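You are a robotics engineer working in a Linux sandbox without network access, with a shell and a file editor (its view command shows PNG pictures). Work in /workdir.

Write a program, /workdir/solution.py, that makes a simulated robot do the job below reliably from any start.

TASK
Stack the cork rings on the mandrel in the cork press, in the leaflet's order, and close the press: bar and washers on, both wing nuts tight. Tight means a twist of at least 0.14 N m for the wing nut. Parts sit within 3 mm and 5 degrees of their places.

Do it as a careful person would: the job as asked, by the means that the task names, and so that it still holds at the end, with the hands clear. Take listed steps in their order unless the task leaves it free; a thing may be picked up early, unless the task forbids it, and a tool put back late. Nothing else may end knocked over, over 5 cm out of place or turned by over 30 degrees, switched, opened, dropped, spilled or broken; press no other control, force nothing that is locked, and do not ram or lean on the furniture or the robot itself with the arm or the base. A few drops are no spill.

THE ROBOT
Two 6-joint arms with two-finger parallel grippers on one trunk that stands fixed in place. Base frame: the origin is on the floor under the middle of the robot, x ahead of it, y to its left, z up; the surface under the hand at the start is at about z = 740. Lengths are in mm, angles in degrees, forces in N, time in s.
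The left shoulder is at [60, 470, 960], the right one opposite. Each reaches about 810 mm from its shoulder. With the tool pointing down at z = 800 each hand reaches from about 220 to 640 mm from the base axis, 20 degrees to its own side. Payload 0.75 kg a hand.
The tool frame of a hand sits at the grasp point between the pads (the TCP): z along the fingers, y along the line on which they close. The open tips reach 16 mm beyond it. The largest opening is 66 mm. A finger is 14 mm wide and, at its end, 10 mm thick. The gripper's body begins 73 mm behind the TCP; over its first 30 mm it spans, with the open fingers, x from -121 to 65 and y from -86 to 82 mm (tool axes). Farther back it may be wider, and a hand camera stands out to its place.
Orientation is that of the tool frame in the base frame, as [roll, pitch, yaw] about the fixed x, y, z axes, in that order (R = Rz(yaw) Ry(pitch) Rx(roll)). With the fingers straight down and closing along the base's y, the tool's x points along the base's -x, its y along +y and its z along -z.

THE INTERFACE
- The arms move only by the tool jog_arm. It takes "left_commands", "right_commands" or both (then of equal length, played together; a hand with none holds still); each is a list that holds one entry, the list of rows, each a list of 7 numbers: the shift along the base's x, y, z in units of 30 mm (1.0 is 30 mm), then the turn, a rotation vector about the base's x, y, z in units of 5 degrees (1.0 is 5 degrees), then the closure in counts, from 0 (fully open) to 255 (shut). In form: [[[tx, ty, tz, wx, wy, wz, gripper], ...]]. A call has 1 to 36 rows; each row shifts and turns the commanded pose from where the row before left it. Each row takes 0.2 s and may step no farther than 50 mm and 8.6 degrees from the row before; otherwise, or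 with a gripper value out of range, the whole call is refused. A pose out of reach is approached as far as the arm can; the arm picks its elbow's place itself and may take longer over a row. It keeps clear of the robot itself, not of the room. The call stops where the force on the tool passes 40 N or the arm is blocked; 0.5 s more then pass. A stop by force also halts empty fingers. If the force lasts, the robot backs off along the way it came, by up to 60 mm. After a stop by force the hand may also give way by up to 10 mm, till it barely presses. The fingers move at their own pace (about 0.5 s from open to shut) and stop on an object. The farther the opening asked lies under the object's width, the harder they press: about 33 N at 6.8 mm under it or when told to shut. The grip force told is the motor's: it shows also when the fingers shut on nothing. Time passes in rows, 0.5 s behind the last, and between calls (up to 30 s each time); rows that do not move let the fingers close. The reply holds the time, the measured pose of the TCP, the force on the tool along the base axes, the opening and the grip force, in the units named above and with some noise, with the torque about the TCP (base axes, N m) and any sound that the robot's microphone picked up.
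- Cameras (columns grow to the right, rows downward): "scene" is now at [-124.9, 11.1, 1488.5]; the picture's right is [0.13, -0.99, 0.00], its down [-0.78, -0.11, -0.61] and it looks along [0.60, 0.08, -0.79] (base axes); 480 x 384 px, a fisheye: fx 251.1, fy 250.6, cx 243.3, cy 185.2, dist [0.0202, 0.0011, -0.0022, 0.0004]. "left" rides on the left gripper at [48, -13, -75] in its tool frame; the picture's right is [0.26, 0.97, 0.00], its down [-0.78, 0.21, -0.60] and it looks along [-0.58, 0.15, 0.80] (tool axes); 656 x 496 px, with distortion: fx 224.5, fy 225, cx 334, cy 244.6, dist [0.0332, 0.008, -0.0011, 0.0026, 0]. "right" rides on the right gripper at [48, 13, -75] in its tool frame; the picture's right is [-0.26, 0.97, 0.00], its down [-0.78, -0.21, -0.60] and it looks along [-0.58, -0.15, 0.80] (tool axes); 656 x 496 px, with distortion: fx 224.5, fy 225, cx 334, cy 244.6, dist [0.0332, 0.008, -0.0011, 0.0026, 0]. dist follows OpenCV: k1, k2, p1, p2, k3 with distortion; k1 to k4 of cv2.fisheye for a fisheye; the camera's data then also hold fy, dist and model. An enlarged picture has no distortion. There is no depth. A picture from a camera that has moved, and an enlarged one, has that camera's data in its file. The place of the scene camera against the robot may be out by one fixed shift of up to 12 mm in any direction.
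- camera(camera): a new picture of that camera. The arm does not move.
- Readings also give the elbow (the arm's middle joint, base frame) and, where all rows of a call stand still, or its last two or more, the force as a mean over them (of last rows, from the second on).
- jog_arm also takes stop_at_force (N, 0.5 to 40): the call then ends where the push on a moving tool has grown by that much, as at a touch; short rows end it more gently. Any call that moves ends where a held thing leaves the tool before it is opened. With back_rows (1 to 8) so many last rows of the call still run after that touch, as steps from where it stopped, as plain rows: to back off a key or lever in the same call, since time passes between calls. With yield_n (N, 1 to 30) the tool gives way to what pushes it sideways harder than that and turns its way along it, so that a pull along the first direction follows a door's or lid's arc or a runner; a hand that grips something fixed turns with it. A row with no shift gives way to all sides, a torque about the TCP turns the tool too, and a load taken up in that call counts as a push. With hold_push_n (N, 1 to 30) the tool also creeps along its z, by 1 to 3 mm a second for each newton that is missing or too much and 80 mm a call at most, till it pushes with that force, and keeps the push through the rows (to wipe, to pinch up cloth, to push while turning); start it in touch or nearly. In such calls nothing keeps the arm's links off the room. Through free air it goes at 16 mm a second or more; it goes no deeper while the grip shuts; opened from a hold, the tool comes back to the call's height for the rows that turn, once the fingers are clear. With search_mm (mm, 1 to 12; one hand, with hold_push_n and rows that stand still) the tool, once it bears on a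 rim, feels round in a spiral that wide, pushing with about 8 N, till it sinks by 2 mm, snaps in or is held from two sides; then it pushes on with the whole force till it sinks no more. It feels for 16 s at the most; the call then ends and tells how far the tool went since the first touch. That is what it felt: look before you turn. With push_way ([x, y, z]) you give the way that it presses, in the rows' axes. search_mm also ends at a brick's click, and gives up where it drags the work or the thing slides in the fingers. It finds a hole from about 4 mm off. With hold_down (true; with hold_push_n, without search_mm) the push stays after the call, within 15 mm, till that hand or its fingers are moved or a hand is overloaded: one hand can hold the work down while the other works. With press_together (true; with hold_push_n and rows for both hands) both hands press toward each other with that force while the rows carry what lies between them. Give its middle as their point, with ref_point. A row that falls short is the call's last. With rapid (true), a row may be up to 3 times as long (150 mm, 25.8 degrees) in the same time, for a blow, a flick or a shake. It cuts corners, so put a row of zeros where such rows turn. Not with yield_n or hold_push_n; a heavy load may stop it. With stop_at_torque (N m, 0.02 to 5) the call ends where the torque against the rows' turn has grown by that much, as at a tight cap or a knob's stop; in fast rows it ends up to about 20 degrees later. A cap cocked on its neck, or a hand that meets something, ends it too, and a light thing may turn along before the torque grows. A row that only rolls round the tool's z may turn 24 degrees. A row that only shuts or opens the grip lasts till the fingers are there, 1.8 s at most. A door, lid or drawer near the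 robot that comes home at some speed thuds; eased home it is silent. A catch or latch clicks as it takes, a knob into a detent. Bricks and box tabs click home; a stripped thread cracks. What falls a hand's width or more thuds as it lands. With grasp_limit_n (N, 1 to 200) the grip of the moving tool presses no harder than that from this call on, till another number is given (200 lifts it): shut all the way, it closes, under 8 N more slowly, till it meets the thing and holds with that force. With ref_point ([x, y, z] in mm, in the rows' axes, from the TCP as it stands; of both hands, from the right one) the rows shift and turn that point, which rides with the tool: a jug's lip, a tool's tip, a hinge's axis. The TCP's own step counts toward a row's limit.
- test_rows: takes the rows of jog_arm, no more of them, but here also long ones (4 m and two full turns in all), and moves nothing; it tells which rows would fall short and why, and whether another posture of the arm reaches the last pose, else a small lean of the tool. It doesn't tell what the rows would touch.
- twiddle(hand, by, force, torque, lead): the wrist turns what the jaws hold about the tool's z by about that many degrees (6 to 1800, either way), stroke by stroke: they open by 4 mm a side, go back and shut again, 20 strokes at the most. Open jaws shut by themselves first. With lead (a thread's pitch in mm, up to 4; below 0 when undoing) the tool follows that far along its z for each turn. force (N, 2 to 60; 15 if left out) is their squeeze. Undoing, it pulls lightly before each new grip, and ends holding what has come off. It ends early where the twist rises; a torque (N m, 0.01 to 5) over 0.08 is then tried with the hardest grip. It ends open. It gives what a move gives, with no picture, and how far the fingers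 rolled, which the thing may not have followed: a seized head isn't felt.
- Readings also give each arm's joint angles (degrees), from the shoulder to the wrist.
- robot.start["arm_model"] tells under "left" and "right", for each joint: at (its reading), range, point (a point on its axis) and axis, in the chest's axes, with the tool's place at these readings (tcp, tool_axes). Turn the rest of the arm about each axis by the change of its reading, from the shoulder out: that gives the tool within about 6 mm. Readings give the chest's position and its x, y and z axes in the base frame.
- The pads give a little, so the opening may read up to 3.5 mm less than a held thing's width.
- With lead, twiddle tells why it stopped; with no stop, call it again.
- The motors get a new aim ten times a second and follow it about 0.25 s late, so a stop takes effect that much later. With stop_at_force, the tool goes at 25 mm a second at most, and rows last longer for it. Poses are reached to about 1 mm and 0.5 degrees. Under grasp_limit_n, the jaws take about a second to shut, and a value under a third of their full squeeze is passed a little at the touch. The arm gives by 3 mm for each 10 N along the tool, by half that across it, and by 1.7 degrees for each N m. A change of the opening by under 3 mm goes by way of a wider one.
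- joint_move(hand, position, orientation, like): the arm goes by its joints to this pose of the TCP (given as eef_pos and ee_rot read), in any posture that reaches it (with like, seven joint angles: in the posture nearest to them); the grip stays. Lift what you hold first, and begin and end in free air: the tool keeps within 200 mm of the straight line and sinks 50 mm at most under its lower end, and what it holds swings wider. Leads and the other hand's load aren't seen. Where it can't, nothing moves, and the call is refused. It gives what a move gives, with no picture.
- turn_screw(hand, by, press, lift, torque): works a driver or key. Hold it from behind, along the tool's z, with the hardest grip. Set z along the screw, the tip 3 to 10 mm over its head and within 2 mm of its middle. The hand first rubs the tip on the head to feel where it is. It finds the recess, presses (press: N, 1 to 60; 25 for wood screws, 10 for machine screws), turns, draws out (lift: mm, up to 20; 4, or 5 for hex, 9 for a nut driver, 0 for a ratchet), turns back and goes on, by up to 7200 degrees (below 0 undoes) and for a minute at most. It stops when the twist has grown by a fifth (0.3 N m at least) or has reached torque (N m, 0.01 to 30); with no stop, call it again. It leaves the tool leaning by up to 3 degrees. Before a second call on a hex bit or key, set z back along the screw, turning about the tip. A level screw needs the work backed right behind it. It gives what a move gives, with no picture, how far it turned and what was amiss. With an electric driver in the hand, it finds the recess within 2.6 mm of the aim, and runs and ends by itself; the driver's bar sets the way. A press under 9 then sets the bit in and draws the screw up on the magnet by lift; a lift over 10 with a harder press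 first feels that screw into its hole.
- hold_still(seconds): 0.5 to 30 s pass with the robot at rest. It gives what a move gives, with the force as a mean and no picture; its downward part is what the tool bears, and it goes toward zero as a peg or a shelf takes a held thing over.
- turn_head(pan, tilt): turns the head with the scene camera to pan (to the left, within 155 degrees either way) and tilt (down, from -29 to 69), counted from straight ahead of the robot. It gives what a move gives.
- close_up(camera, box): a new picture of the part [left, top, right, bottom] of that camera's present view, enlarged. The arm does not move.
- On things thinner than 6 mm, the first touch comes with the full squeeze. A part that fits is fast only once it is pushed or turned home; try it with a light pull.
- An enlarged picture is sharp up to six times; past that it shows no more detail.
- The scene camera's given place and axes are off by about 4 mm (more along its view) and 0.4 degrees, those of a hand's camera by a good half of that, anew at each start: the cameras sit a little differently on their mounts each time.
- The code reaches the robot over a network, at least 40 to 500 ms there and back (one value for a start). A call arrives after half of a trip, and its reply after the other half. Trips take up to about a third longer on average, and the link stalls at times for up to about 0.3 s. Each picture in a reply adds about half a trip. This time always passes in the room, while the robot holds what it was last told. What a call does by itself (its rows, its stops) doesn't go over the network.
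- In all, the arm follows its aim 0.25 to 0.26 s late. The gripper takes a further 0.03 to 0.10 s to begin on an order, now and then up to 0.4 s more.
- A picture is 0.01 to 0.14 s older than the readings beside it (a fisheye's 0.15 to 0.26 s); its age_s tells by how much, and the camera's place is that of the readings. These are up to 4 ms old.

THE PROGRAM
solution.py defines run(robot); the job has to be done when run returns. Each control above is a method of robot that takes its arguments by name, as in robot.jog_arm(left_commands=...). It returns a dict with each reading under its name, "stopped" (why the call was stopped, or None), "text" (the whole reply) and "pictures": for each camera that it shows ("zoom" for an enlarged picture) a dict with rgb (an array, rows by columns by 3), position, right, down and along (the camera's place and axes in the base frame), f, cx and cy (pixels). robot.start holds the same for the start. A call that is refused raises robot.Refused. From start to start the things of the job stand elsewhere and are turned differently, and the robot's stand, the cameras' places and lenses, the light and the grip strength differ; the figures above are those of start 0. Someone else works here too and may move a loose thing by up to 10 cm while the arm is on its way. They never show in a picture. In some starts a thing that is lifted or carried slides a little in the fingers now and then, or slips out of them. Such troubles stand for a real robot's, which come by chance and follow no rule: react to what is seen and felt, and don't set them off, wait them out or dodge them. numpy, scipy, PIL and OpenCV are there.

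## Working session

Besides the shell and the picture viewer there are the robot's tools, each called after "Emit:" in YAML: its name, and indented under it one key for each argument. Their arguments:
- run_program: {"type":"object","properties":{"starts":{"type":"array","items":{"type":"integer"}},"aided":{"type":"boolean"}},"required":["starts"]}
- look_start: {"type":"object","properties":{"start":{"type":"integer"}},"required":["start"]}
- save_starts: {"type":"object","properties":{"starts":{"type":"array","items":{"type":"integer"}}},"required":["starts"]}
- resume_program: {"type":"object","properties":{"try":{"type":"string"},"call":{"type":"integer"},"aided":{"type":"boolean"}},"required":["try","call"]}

Start 0 reads:
t: 0.0
left_eef_pos: [298.8, 187.4, 1109.3]
left_ee_rot: [179.5, -0.3, 179.9]
left_wrist_force: [0.2, -0.5, -0.3]
left_ft_torque: [0.03, 0.0, 0.01]
left_opening: 66.1
left_finger_force: 0.0
left_joint angles: [49.5, 3.6, 0.0, 76.0, 0.0, 100.9, 49.4]
left_elbow: [112.3, 409.9, 1255.9]
right_eef_pos: [280.7, -76.0, 1068.0]
right_ee_rot: [-179.3, -0.4, -179.9]
right_wrist_force: [-0.1, 0.3, -0.3]
right_ft_torque: [0.0, 0.02, 0.03]
right_opening: 66.0
right_finger_force: 0.0
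right_joint angles: [60.8, 19.8, 0.0, 61.3, 0.0, 99.7, 60.8]
right_elbow: [134.8, -332.7, 1224.0]
chest position: [-0.1, 0.6, 960.6]
chest axes: [[1.0, 0.0, 0.0], [0.0, 1.0, 0.0], [0.0, 0.0, 1.0]]
head pan, tilt: [7.7, 52.4]
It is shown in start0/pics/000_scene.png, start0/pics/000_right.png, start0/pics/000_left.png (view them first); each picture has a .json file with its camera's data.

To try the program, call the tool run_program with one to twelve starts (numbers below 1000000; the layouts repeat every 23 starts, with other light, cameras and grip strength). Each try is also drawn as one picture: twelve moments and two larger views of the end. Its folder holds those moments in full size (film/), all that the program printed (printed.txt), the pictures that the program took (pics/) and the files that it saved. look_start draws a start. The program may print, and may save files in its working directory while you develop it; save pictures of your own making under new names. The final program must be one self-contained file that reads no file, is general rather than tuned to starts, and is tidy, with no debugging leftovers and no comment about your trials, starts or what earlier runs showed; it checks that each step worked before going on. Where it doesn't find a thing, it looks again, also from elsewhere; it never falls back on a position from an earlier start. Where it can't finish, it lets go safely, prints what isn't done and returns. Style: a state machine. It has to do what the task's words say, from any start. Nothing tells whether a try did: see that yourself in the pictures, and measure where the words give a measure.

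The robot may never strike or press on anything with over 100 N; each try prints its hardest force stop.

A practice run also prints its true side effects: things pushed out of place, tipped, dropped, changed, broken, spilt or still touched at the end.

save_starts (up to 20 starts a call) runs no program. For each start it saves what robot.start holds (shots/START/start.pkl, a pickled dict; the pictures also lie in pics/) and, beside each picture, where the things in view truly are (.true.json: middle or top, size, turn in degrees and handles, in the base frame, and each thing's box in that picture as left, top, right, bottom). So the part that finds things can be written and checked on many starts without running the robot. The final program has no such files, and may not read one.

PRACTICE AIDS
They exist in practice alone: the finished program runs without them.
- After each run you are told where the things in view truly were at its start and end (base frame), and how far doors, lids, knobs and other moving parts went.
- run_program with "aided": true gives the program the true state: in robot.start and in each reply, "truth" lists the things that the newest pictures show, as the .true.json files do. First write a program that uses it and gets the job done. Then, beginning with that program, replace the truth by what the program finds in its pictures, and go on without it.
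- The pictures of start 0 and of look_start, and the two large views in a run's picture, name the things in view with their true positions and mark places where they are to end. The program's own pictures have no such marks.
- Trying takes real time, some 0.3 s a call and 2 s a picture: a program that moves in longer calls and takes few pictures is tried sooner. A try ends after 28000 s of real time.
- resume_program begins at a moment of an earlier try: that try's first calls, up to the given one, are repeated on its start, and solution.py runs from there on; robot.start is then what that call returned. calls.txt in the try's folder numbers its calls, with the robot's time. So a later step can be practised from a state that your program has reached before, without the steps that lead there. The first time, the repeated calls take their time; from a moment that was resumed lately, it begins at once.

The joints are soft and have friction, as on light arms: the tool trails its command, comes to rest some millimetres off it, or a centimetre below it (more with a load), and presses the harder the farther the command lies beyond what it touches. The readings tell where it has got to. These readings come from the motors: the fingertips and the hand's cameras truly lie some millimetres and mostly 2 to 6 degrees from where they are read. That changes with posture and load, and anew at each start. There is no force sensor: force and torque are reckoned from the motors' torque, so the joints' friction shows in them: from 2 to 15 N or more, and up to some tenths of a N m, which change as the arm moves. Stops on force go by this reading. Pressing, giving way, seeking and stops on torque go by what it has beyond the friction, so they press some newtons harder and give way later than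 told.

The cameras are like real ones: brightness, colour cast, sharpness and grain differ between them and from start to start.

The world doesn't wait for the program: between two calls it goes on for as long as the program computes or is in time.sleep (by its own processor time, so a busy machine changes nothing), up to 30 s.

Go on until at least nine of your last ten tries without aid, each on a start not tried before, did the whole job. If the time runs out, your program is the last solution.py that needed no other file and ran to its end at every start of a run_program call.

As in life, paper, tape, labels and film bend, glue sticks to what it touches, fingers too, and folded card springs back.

```bash
cd /workdir; ls -laR . | head -50; cat start0/pics/*.json; nproc; free -g; python3 --version; pip list 2>/dev/null
```

```text
.:
total 16
drwxr-xr-x  4 agent agent 4096 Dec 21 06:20 .
drwxr-xr-x 22 root  root  4096 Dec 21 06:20 ..
drwxr-xr-x  2 agent agent 4096 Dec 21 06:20 pics
drwxr-xr-x  3 agent agent 4096 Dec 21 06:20 start0

./pics:
total 8
drwxr-xr-x 2 agent agent 4096 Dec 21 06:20 .
drwxr-xr-x 4 agent agent 4096 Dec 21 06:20 ..

./start0:
total 12
drwxr-xr-x 3 agent agent 4096 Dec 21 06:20 .
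drwxr-xr-x 4 agent agent 4096 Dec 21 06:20 ..
drwxr-xr-x 2 agent agent 4096 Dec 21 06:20 pics

./start0/pics:
total 1036
drwxr-xr-x 2 agent agent   4096 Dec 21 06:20 .
drwxr-xr-x 3 agent agent   4096 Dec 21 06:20 ..
-rw-r--r-- 1 agent agent    272 Jan  1  1970 000_left.json
-rw-r--r-- 1 agent agent 396518 Jan  1  1970 000_left.png
-rw-r--r-- 1 agent agent    275 Jan  1  1970 000_right.json
-rw-r--r-- 1 agent agent 406039 Jan  1  1970 000_right.png
-rw-r--r-- 1 agent agent    272 Jan  1  1970 000_scene.json
-rw-r--r-- 1 agent agent 230509 Jan  1  1970 000_scene.png
{"position": [253.6, 175.5, 1184.4], "right": [-0.2549, 0.9669, 0.011], "down": [0.7792, 0.1986, 0.5945], "along": [0.5726, 0.1601, -0.8041], "f": 224.5, "cx": 334.0, "cy": 244.6, "fy": 225.0, "dist": [0.0332, 0.008, -0.0011, 0.0026, 0], "model": "radial", "age_s": 0.052}{"position": [232.2, -63.9, 1143.0], "right": [0.2549, 0.9668, -0.0145], "down": [0.7809, -0.1971, 0.5928], "along": [0.5702, -0.1625, -0.8053], "f": 224.5, "cx": 334.0, "cy": 244.6, "fy": 225.0, "dist": [0.0332, 0.008, -0.0011, 0.0026, 0], "model": "radial", "age_s": 0.048}{"position": [-124.9, 11.1, 1488.5], "right": [0.1347, -0.9909, 0.0], "down": [-0.7849, -0.1067, -0.6104], "along": [0.6048, 0.0822, -0.7921], "f": 251.1, "cx": 243.3, "cy": 185.2, "fy": 250.6, "dist": [0.0202, 0.0011, -0.0022, 0.0004], "model": "fisheye", "age_s": 0.234}2
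               total        used        free      shared  buff/cache   available
Mem:               3           0           3           0           0           3
Swap:              0           0           0
Python 3.13.15
```

View /workdir/start0/pics/000_scene.png

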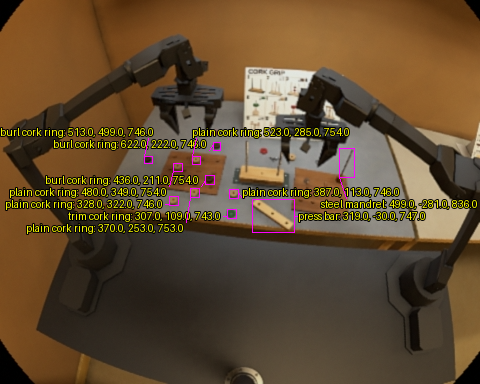

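View /workdir/start0/pics/000_right.png

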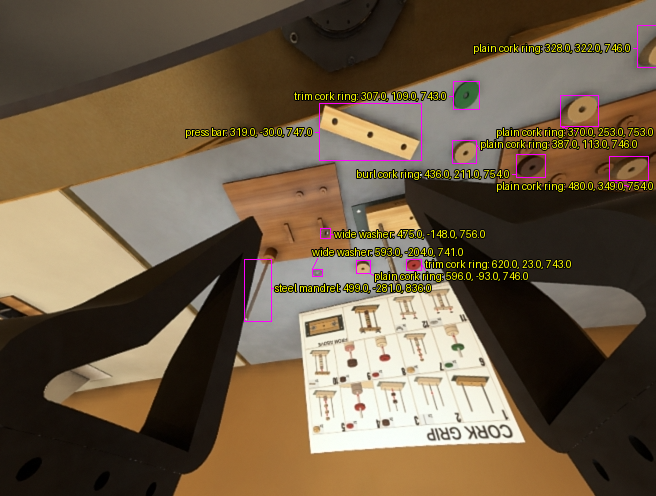

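View /workdir/start0/pics/000_left.png

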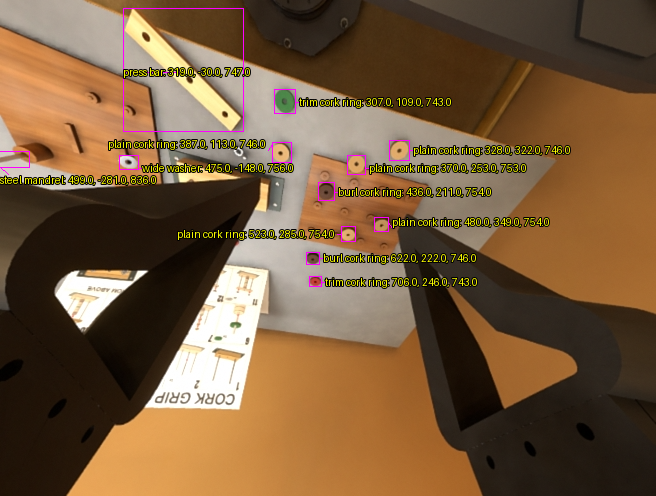

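Emit:
save_starts:
  starts: [0,1,2,3,4,5,6,7,8,9,10,11]

```text
shots/0: start.pkl, pics/000_scene.true.json, pics/000_right.true.json, pics/000_left.true.json
shots/1: start.pkl, pics/000_scene.true.json, pics/000_right.true.json, pics/000_left.true.json
shots/2: start.pkl, pics/000_scene.true.json, pics/000_right.true.json, pics/000_left.true.json
shots/3: start.pkl, pics/000_scene.true.json, pics/000_right.true.json, pics/000_left.true.json
shots/4: start.pkl, pics/000_scene.true.json, pics/000_right.true.json, pics/000_left.true.json
shots/5: start.pkl, pics/000_scene.true.json, pics/000_right.true.json, pics/000_left.true.json
shots/6: start.pkl, pics/000_scene.true.json, pics/000_right.true.json, pics/000_left.true.json
shots/7: start.pkl, pics/000_scene.true.json, pics/000_right.true.json, pics/000_left.true.json
shots/8: start.pkl, pics/000_scene.true.json, pics/000_right.true.json, pics/000_left.true.json
shots/9: start.pkl, pics/000_scene.true.json, pics/000_right.true.json, pics/000_left.true.json
shots/10: start.pkl, pics/000_scene.true.json, pics/000_right.true.json, pics/000_left.true.json
shots/11: start.pkl, pics/000_scene.true.json, pics/000_right.true.json, pics/000_left.true.json
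```

Emit:
look_start:
  start: 1

```text
t: 0.0
left_eef_pos: [435.1, 299.2, 1039.4]
left_ee_rot: [179.7, -0.3, -179.9]
left_wrist_force: [0.1, -0.5, -0.7]
left_ft_torque: [0.04, -0.01, 0.03]
left_opening: 66.3
left_finger_force: 0.0
left_joint angles: [24.5, 10.6, 0.0, 80.5, -0.2, 89.5, 24.6]
left_elbow: [162.2, 422.0, 1243.0]
right_eef_pos: [289.3, -17.3, 1035.7]
right_ee_rot: [-179.3, -0.4, -179.9]
right_wrist_force: [0.1, 0.0, 0.5]
right_ft_torque: [-0.06, -0.02, 0.02]
right_opening: 65.9
right_finger_force: 0.1
right_joint angles: [63.1, 33.7, 0.0, 44.9, 0.1, 102.2, 63.0]
right_elbow: [160.0, -277.0, 1176.9]
chest position: [0.3, 0.4, 961.1]
chest axes: [[1.0, 0.0, 0.0], [0.0, 1.0, 0.0], [0.0, 0.0, 1.0]]
head pan, tilt: [-16.8, 68.8]
pictures: runs/002_start1/pics/000_scene.png, runs/002_start1/pics/000_right.png, runs/002_start1/pics/000_left.png
```

```bash
cd /workdir; python3 -c "
import numpy, scipy, cv2, PIL
print(numpy.__version__, scipy.__version__, cv2.__version__, PIL.__version__)"; python3 -c "import matplotlib; print(matplotlib.__version__)"; python3 -c "import torch"; python3 -c "import sklearn"; which gcc g++; python3 -c "
import pkgutil
print([m.name for m in pkgutil.iter_modules() if 'site-packages' in str(m.module_finder)])"
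```

```text
2.3.5 1.16.1 4.12.0 12.3.0
['OpenGL', 'PIL', 'absl', 'etils', 'fsspec', 'glfw', 'importlib_resources', 'mujoco', 'numpy', 'scipy', 'typing_extensions', 'zipp']Traceback (most recent call last):
  File "<string>", line 1, in <module>
    import matplotlib; print(matplotlib.__version__)
    ^^^^^^^^^^^^^^^^^
ModuleNotFoundError: No module named 'matplotlib'
Traceback (most recent call last):
  File "<string>", line 1, in <module>
    import torch
ModuleNotFoundError: No module named 'torch'
Traceback (most recent call last):
  File "<string>", line 1, in <module>
    import sklearn
ModuleNotFoundError: No module named 'sklearn'
which: no gcc in (/usr/local/sbin:/usr/local/bin:/usr/sbin:/usr/bin:/sbin:/bin)
which: no g++ in (/usr/local/sbin:/usr/local/bin:/usr/sbin:/usr/bin:/sbin:/bin)
```

```bash
cd /workdir; ls shots/0 shots/0/pics; cat shots/0/pics/*.true.json; python3 -c "
import pickle
d=pickle.load(open('shots/0/start.pkl','rb'))
for k,v in d.items():
    if k=='pictures':
        for c,p in v.items(): print(c,{a:(b if a!='rgb' else b.shape) for a,b in p.items()})
    else: print(k,':',v)
"
```

```text
shots/0:
pics
start.pkl

shots/0/pics:
000_left.json
000_left.png
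000_left.true.json
000_right.json
000_right.png
000_right.true.json
000_scene.json
000_scene.png
000_scene.true.json
{"time_s": 0.0, "things": [{"name": "burl cork ring", "centre": [622.0, 222.0, 746.0], "size": [31.0, 31.0, 13.0], "yaw": -25.0, "tilt": 0, "foot_top_z": [740.0, 753.0], "box": [306, 252, 319, 264]}, {"name": "burl cork ring", "centre": [436.0, 211.0, 754.0], "size": [31.0, 31.0, 13.0], "yaw": -26.0, "tilt": 0, "foot_top_z": [748.0, 761.0], "box": [318, 182, 334, 200]}, {"name": "trim cork ring", "centre": [620.0, 23.0, 743.0], "size": [31.0, 31.0, 6.0], "yaw": 71.0, "tilt": 0, "foot_top_z": [740.0, 746.0]}, {"name": "plain cork ring", "centre": [480.0, 349.0, 754.0], "size": [31.0, 31.0, 13.0], "yaw": -119.0, "tilt": 0, "foot_top_z": [748.0, 761.0], "box": [374, 217, 388, 231]}, {"name": "plain cork ring", "centre": [328.0, 322.0, 746.0], "size": [31.0, 31.0, 13.0], "yaw": 160.0, "tilt": 0, "foot_top_z": [740.0, 753.0], "box": [389, 140, 409, 160]}, {"name": "plain cork ring", "centre": [387.0, 113.0, 746.0], "size": [31.0, 31.0, 13.0], "yaw": 162.0, "tilt": 0, "foot_top_z": [740.0, 753.0], "box": [272, 142, 291, 162]}, {"name": "trim cork ring", "centre": [307.0, 109.0, 743.0], "size": [31.0, 31.0, 6.0], "yaw": 124.0, "tilt": 0, "foot_top_z": [740.0, 746.0], "box": [274, 89, 295, 113]}, {"name": "plain cork ring", "centre": [523.0, 285.0, 754.0], "size": [31.0, 31.0, 13.0], "yaw": 92.0, "tilt": 0, "foot_top_z": [748.0, 761.0], "box": [341, 226, 355, 241]}, {"name": "plain cork ring", "centre": [370.0, 253.0, 753.0], "size": [31.0, 31.0, 13.0], "yaw": 113.0, "tilt": 27, "foot_top_z": [738.0, 768.0], "box": [347, 155, 365, 174]}, {"name": "plain cork ring", "centre": [596.0, -93.0, 746.0], "size": [31.0, 31.0, 13.0], "yaw": 133.0, "tilt": 0, "foot_top_z":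 [740.0, 753.0]}, {"name": "trim cork ring", "centre": [706.0, 246.0, 743.0], "size": [31.0, 31.0, 6.0], "yaw": 91.0, "tilt": 0, "foot_top_z": [740.0, 746.0], "box": [309, 276, 321, 286]}, {"name": "burl cork ring", "centre": [513.0, 499.0, 746.0], "size": [31.0, 31.0, 13.0], "yaw": 70.0, "tilt": 0, "foot_top_z": [740.0, 753.0]}, {"name": "steel mandrel", "centre": [499.0, -281.0, 836.0], "size": [6.0, 6.0, 176.0], "yaw": 86.0, "tilt": 0, "foot_top_z": [748.0, 924.0], "box": [-12, 151, 29, 167]}, {"name": "press bar", "centre": [319.0, -30.0, 747.0], "size": [156.0, 30.0, 14.0], "yaw": 57.0, "tilt": 0, "foot_top_z": [740.0, 754.0], "box": [123, 8, 243, 131]}, {"name": "wide washer", "centre": [475.0, -148.0, 756.0], "size": [23.0, 23.0, 2.0], "yaw": -42.0, "tilt": 37, "foot_top_z": [745.0, 767.0], "box": [119, 155, 138, 169]}, {"name": "wide washer", "centre": [593.0, -204.0, 741.0], "size": [23.0, 23.0, 2.0], "yaw": -34.0, "tilt": 0, "foot_top_z": [740.0, 742.0]}]}{"time_s": 0.0, "things": [{"name": "burl cork ring", "centre": [622.0, 222.0, 746.0], "size": [31.0, 31.0, 13.0], "yaw": -25.0, "tilt": 0, "foot_top_z": [740.0, 753.0]}, {"name": "burl cork ring", "centre": [436.0, 211.0, 754.0], "size": [31.0, 31.0, 13.0], "yaw": -26.0, "tilt": 0, "foot_top_z": [748.0, 761.0], "box": [516, 154, 545, 177]}, {"name": "trim cork ring", "centre": [620.0, 23.0, 743.0], "size": [31.0, 31.0, 6.0], "yaw": 71.0, "tilt": 0, "foot_top_z": [740.0, 746.0], "box": [406, 259, 421, 270]}, {"name": "plain cork ring", "centre": [480.0, 349.0, 754.0], "size": [31.0, 31.0, 13.0], "yaw": -119.0, "tilt": 0, "foot_top_z": [748.0, 761.0], "box": [609, 156, 648, 180]}, {"name": "plain cork ring", "centre": [328.0, 322.0, 746.0], "size": [31.0, 31.0, 13.0], "yaw": 160.0, "tilt": 0, "foot_top_z": [740.0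, 753.0], "box": [637, 25, 695, 67]}, {"name": "plain cork ring", "centre": [387.0, 113.0, 746.0], "size": [31.0, 31.0, 13.0], "yaw": 162.0, "tilt": 0, "foot_top_z": [740.0, 753.0], "box": [452, 140, 476, 163]}, {"name": "trim cork ring", "centre": [307.0, 109.0, 743.0], "size": [31.0, 31.0, 6.0], "yaw": 124.0, "tilt": 0, "foot_top_z": [740.0, 746.0], "box": [453, 81, 479, 109]}, {"name": "plain cork ring", "centre": [523.0, 285.0, 754.0], "size": [31.0, 31.0, 13.0], "yaw": 92.0, "tilt": 0, "foot_top_z": [748.0, 761.0]}, {"name": "plain cork ring", "centre": [370.0, 253.0, 753.0], "size": [31.0, 31.0, 13.0], "yaw": 113.0, "tilt": 27, "foot_top_z": [738.0, 768.0], "box": [560, 95, 598, 126]}, {"name": "plain cork ring", "centre": [596.0, -93.0, 746.0], "size": [31.0, 31.0, 13.0], "yaw": 133.0, "tilt": 0, "foot_top_z": [740.0, 753.0], "box": [356, 260, 370, 273]}, {"name": "trim cork ring", "centre": [706.0, 246.0, 743.0], "size": [31.0, 31.0, 6.0], "yaw": 91.0, "tilt": 0, "foot_top_z": [740.0, 746.0]}, {"name": "burl cork ring", "centre": [513.0, 499.0, 746.0], "size": [31.0, 31.0, 13.0], "yaw": 70.0, "tilt": 0, "foot_top_z": [740.0, 753.0]}, {"name": "steel mandrel", "centre": [499.0, -281.0, 836.0], "size": [6.0, 6.0, 176.0], "yaw": 86.0, "tilt": 0, "foot_top_z": [748.0, 924.0], "box": [244, 259, 271, 321]}, {"name": "press bar", "centre": [319.0, -30.0, 747.0], "size": [156.0, 30.0, 14.0], "yaw": 57.0, "tilt": 0, "foot_top_z": [740.0, 754.0], "box": [319, 103, 421, 160]}, {"name": "wide washer", "centre": [475.0, -148.0, 756.0], "size": [23.0, 23.0, 2.0], "yaw": -42.0, "tilt": 37, "foot_top_z": [745.0, 767.0], "box": [320, 228, 330, 238]}, {"name": "wide washer", "centre": [593.0, -204.0, 741.0], "size": [23.0, 23.0, 2.0], "yaw": -34.0, "tilt": 0, "foot_top_z": [740.0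, 742.0], "box": [312, 269, 322, 276]}]}{"time_s": 0.0, "things": [{"name": "burl cork ring", "centre": [622.0, 222.0, 746.0], "size": [31.0, 31.0, 13.0], "yaw": -25.0, "tilt": 0, "foot_top_z": [740.0, 753.0], "box": [213, 142, 220, 150]}, {"name": "burl cork ring", "centre": [436.0, 211.0, 754.0], "size": [31.0, 31.0, 13.0], "yaw": -26.0, "tilt": 0, "foot_top_z": [748.0, 761.0], "box": [205, 175, 214, 184]}, {"name": "trim cork ring", "centre": [620.0, 23.0, 743.0], "size": [31.0, 31.0, 6.0], "yaw": 71.0, "tilt": 0, "foot_top_z": [740.0, 746.0]}, {"name": "plain cork ring", "centre": [480.0, 349.0, 754.0], "size": [31.0, 31.0, 13.0], "yaw": -119.0, "tilt": 0, "foot_top_z": [748.0, 761.0], "box": [173, 163, 182, 171]}, {"name": "plain cork ring", "centre": [328.0, 322.0, 746.0], "size": [31.0, 31.0, 13.0], "yaw": 160.0, "tilt": 0, "foot_top_z": [740.0, 753.0], "box": [169, 196, 178, 205]}, {"name": "plain cork ring", "centre": [387.0, 113.0, 746.0], "size": [31.0, 31.0, 13.0], "yaw": 162.0, "tilt": 0, "foot_top_z": [740.0, 753.0], "box": [229, 189, 238, 198]}, {"name": "trim cork ring", "centre": [307.0, 109.0, 743.0], "size": [31.0, 31.0, 6.0], "yaw": 124.0, "tilt": 0, "foot_top_z": [740.0, 746.0], "box": [227, 209, 236, 218]}, {"name": "plain cork ring", "centre": [523.0, 285.0, 754.0], "size": [31.0, 31.0, 13.0], "yaw": 92.0, "tilt": 0, "foot_top_z": [748.0, 761.0], "box": [192, 156, 200, 164]}, {"name": "plain cork ring", "centre": [370.0, 253.0, 753.0], "size": [31.0, 31.0, 13.0], "yaw": 113.0, "tilt": 27, "foot_top_z": [738.0, 768.0], "box": [190, 188, 199, 197]}, {"name": "plain cork ring", "centre": [596.0, -93.0, 746.0], "size": [31.0, 31.0, 13.0], "yaw": 133.0, "tilt": 0, "foot_top_z": [740.0, 753.0]}, {"name": "trim cork ring", "centre": [706.0, 246.0, 743.0],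 "size": [31.0, 31.0, 6.0], "yaw": 91.0, "tilt": 0, "foot_top_z": [740.0, 746.0]}, {"name": "burl cork ring", "centre": [513.0, 499.0, 746.0], "size": [31.0, 31.0, 13.0], "yaw": 70.0, "tilt": 0, "foot_top_z": [740.0, 753.0], "box": [144, 156, 152, 163]}, {"name": "steel mandrel", "centre": [499.0, -281.0, 836.0], "size": [6.0, 6.0, 176.0], "yaw": 86.0, "tilt": 0, "foot_top_z": [748.0, 924.0], "box": [339, 148, 354, 177]}, {"name": "press bar", "centre": [319.0, -30.0, 747.0], "size": [156.0, 30.0, 14.0], "yaw": 57.0, "tilt": 0, "foot_top_z": [740.0, 754.0], "box": [252, 199, 294, 232]}, {"name": "wide washer", "centre": [475.0, -148.0, 756.0], "size": [23.0, 23.0, 2.0], "yaw": -42.0, "tilt": 37, "foot_top_z": [745.0, 767.0]}, {"name": "wide washer", "centre": [593.0, -204.0, 741.0], "size": [23.0, 23.0, 2.0], "yaw": -34.0, "tilt": 0, "foot_top_z": [740.0, 742.0]}]}stopped : None
text : t: 0.0
left_eef_pos: [298.8, 187.4, 1109.3]
left_ee_rot: [179.5, -0.3, 179.9]
left_wrist_force: [0.2, -0.5, -0.3]
left_ft_torque: [0.03, 0.0, 0.01]
left_opening: 66.1
left_finger_force: 0.0
left_joint angles: [49.5, 3.6, 0.0, 76.0, 0.0, 100.9, 49.4]
left_elbow: [112.3, 409.9, 1255.9]
right_eef_pos: [280.7, -76.0, 1068.0]
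right_ee_rot: [-179.3, -0.4, -179.9]
right_wrist_force: [-0.1, 0.3, -0.3]
right_ft_torque: [0.0, 0.02, 0.03]
right_opening: 66.0
right_finger_force: 0.0
right_joint angles: [60.8, 19.8, 0.0, 61.3, 0.0, 99.7, 60.8]
right_elbow: [134.8, -332.7, 1224.0]
chest position: [-0.1, 0.6, 960.6]
chest axes: [[1.0, 0.0, 0.0], [0.0, 1.0, 0.0], [0.0, 0.0, 1.0]]
head pan, tilt: [7.7, 52.4]
t : 0.0
left_eef_pos : [298.8, 187.4, 1109.3]
left_ee_rot : [179.5, -0.3, 179.9]
left_wrist_force : [0.2, -0.5, -0.3]
left_ft_torque : [0.03, 0.0, 0.01]
left_opening : 66.1
left_finger_force : 0.0
left_joint angles : [49.5, 3.6, 0.0, 76.0, 0.0, 100.9, 49.4]
left_elbow : [112.3, 409.9, 1255.9]
right_eef_pos : [280.7, -76.0, 1068.0]
right_ee_rot : [-179.3, -0.4, -179.9]
right_wrist_force : [-0.1, 0.3, -0.3]
right_ft_torque : [0.0, 0.02, 0.03]
right_opening : 66.0
right_finger_force : 0.0
right_joint angles : [60.8, 19.8, 0.0, 61.3, 0.0, 99.7, 60.8]
right_elbow : [134.8, -332.7, 1224.0]
chest position : [-0.1, 0.6, 960.6]
chest axes : [[1.0, 0.0, 0.0], [0.0, 1.0, 0.0], [0.0, 0.0, 1.0]]
head pan, tilt : [7.7, 52.4]
scene {'position': array([-124.9,   11.1, 1488.5]), 'right': array([ 0.1347, -0.9909,  0.    ]), 'down': array([-0.7849, -0.1067, -0.6104]), 'along': array([ 0.6048,  0.0822, -0.7921]), 'f': 251.1, 'cx': 243.3, 'cy': 185.2, 'fy': 250.6, 'dist': array([ 0.0202,  0.0011, -0.0022,  0.0004]), 'model': 'fisheye', 'age_s': 0.234, 'rgb': (384, 480, 3)}
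right {'position': array([ 232.2,  -63.9, 1143. ]), 'right': array([ 0.2549,  0.9668, -0.0145]), 'down': array([ 0.7809, -0.1971,  0.5928]), 'along': array([ 0.5702, -0.1625, -0.8053]), 'f': 224.5, 'cx': 334.0, 'cy': 244.6, 'fy': 225.0, 'dist': array([ 0.0332,  0.008 , -0.0011,  0.0026,  0.    ]), 'model': 'radial', 'age_s': 0.048, 'rgb': (496, 656, 3)}
left {'position': array([ 253.6,  175.5, 1184.4]), 'right': array([-0.2549,  0.9669,  0.011 ]), 'down': array([0.7792, 0.1986, 0.5945]), 'along': array([ 0.5726,  0.1601, -0.8041]), 'f': 224.5, 'cx': 334.0, 'cy': 244.6, 'fy': 225.0, 'dist': array([ 0.0332,  0.008 , -0.0011,  0.0026,  0.    ]), 'model': 'radial', 'age_s': 0.052, 'rgb': (496, 656, 3)}
```

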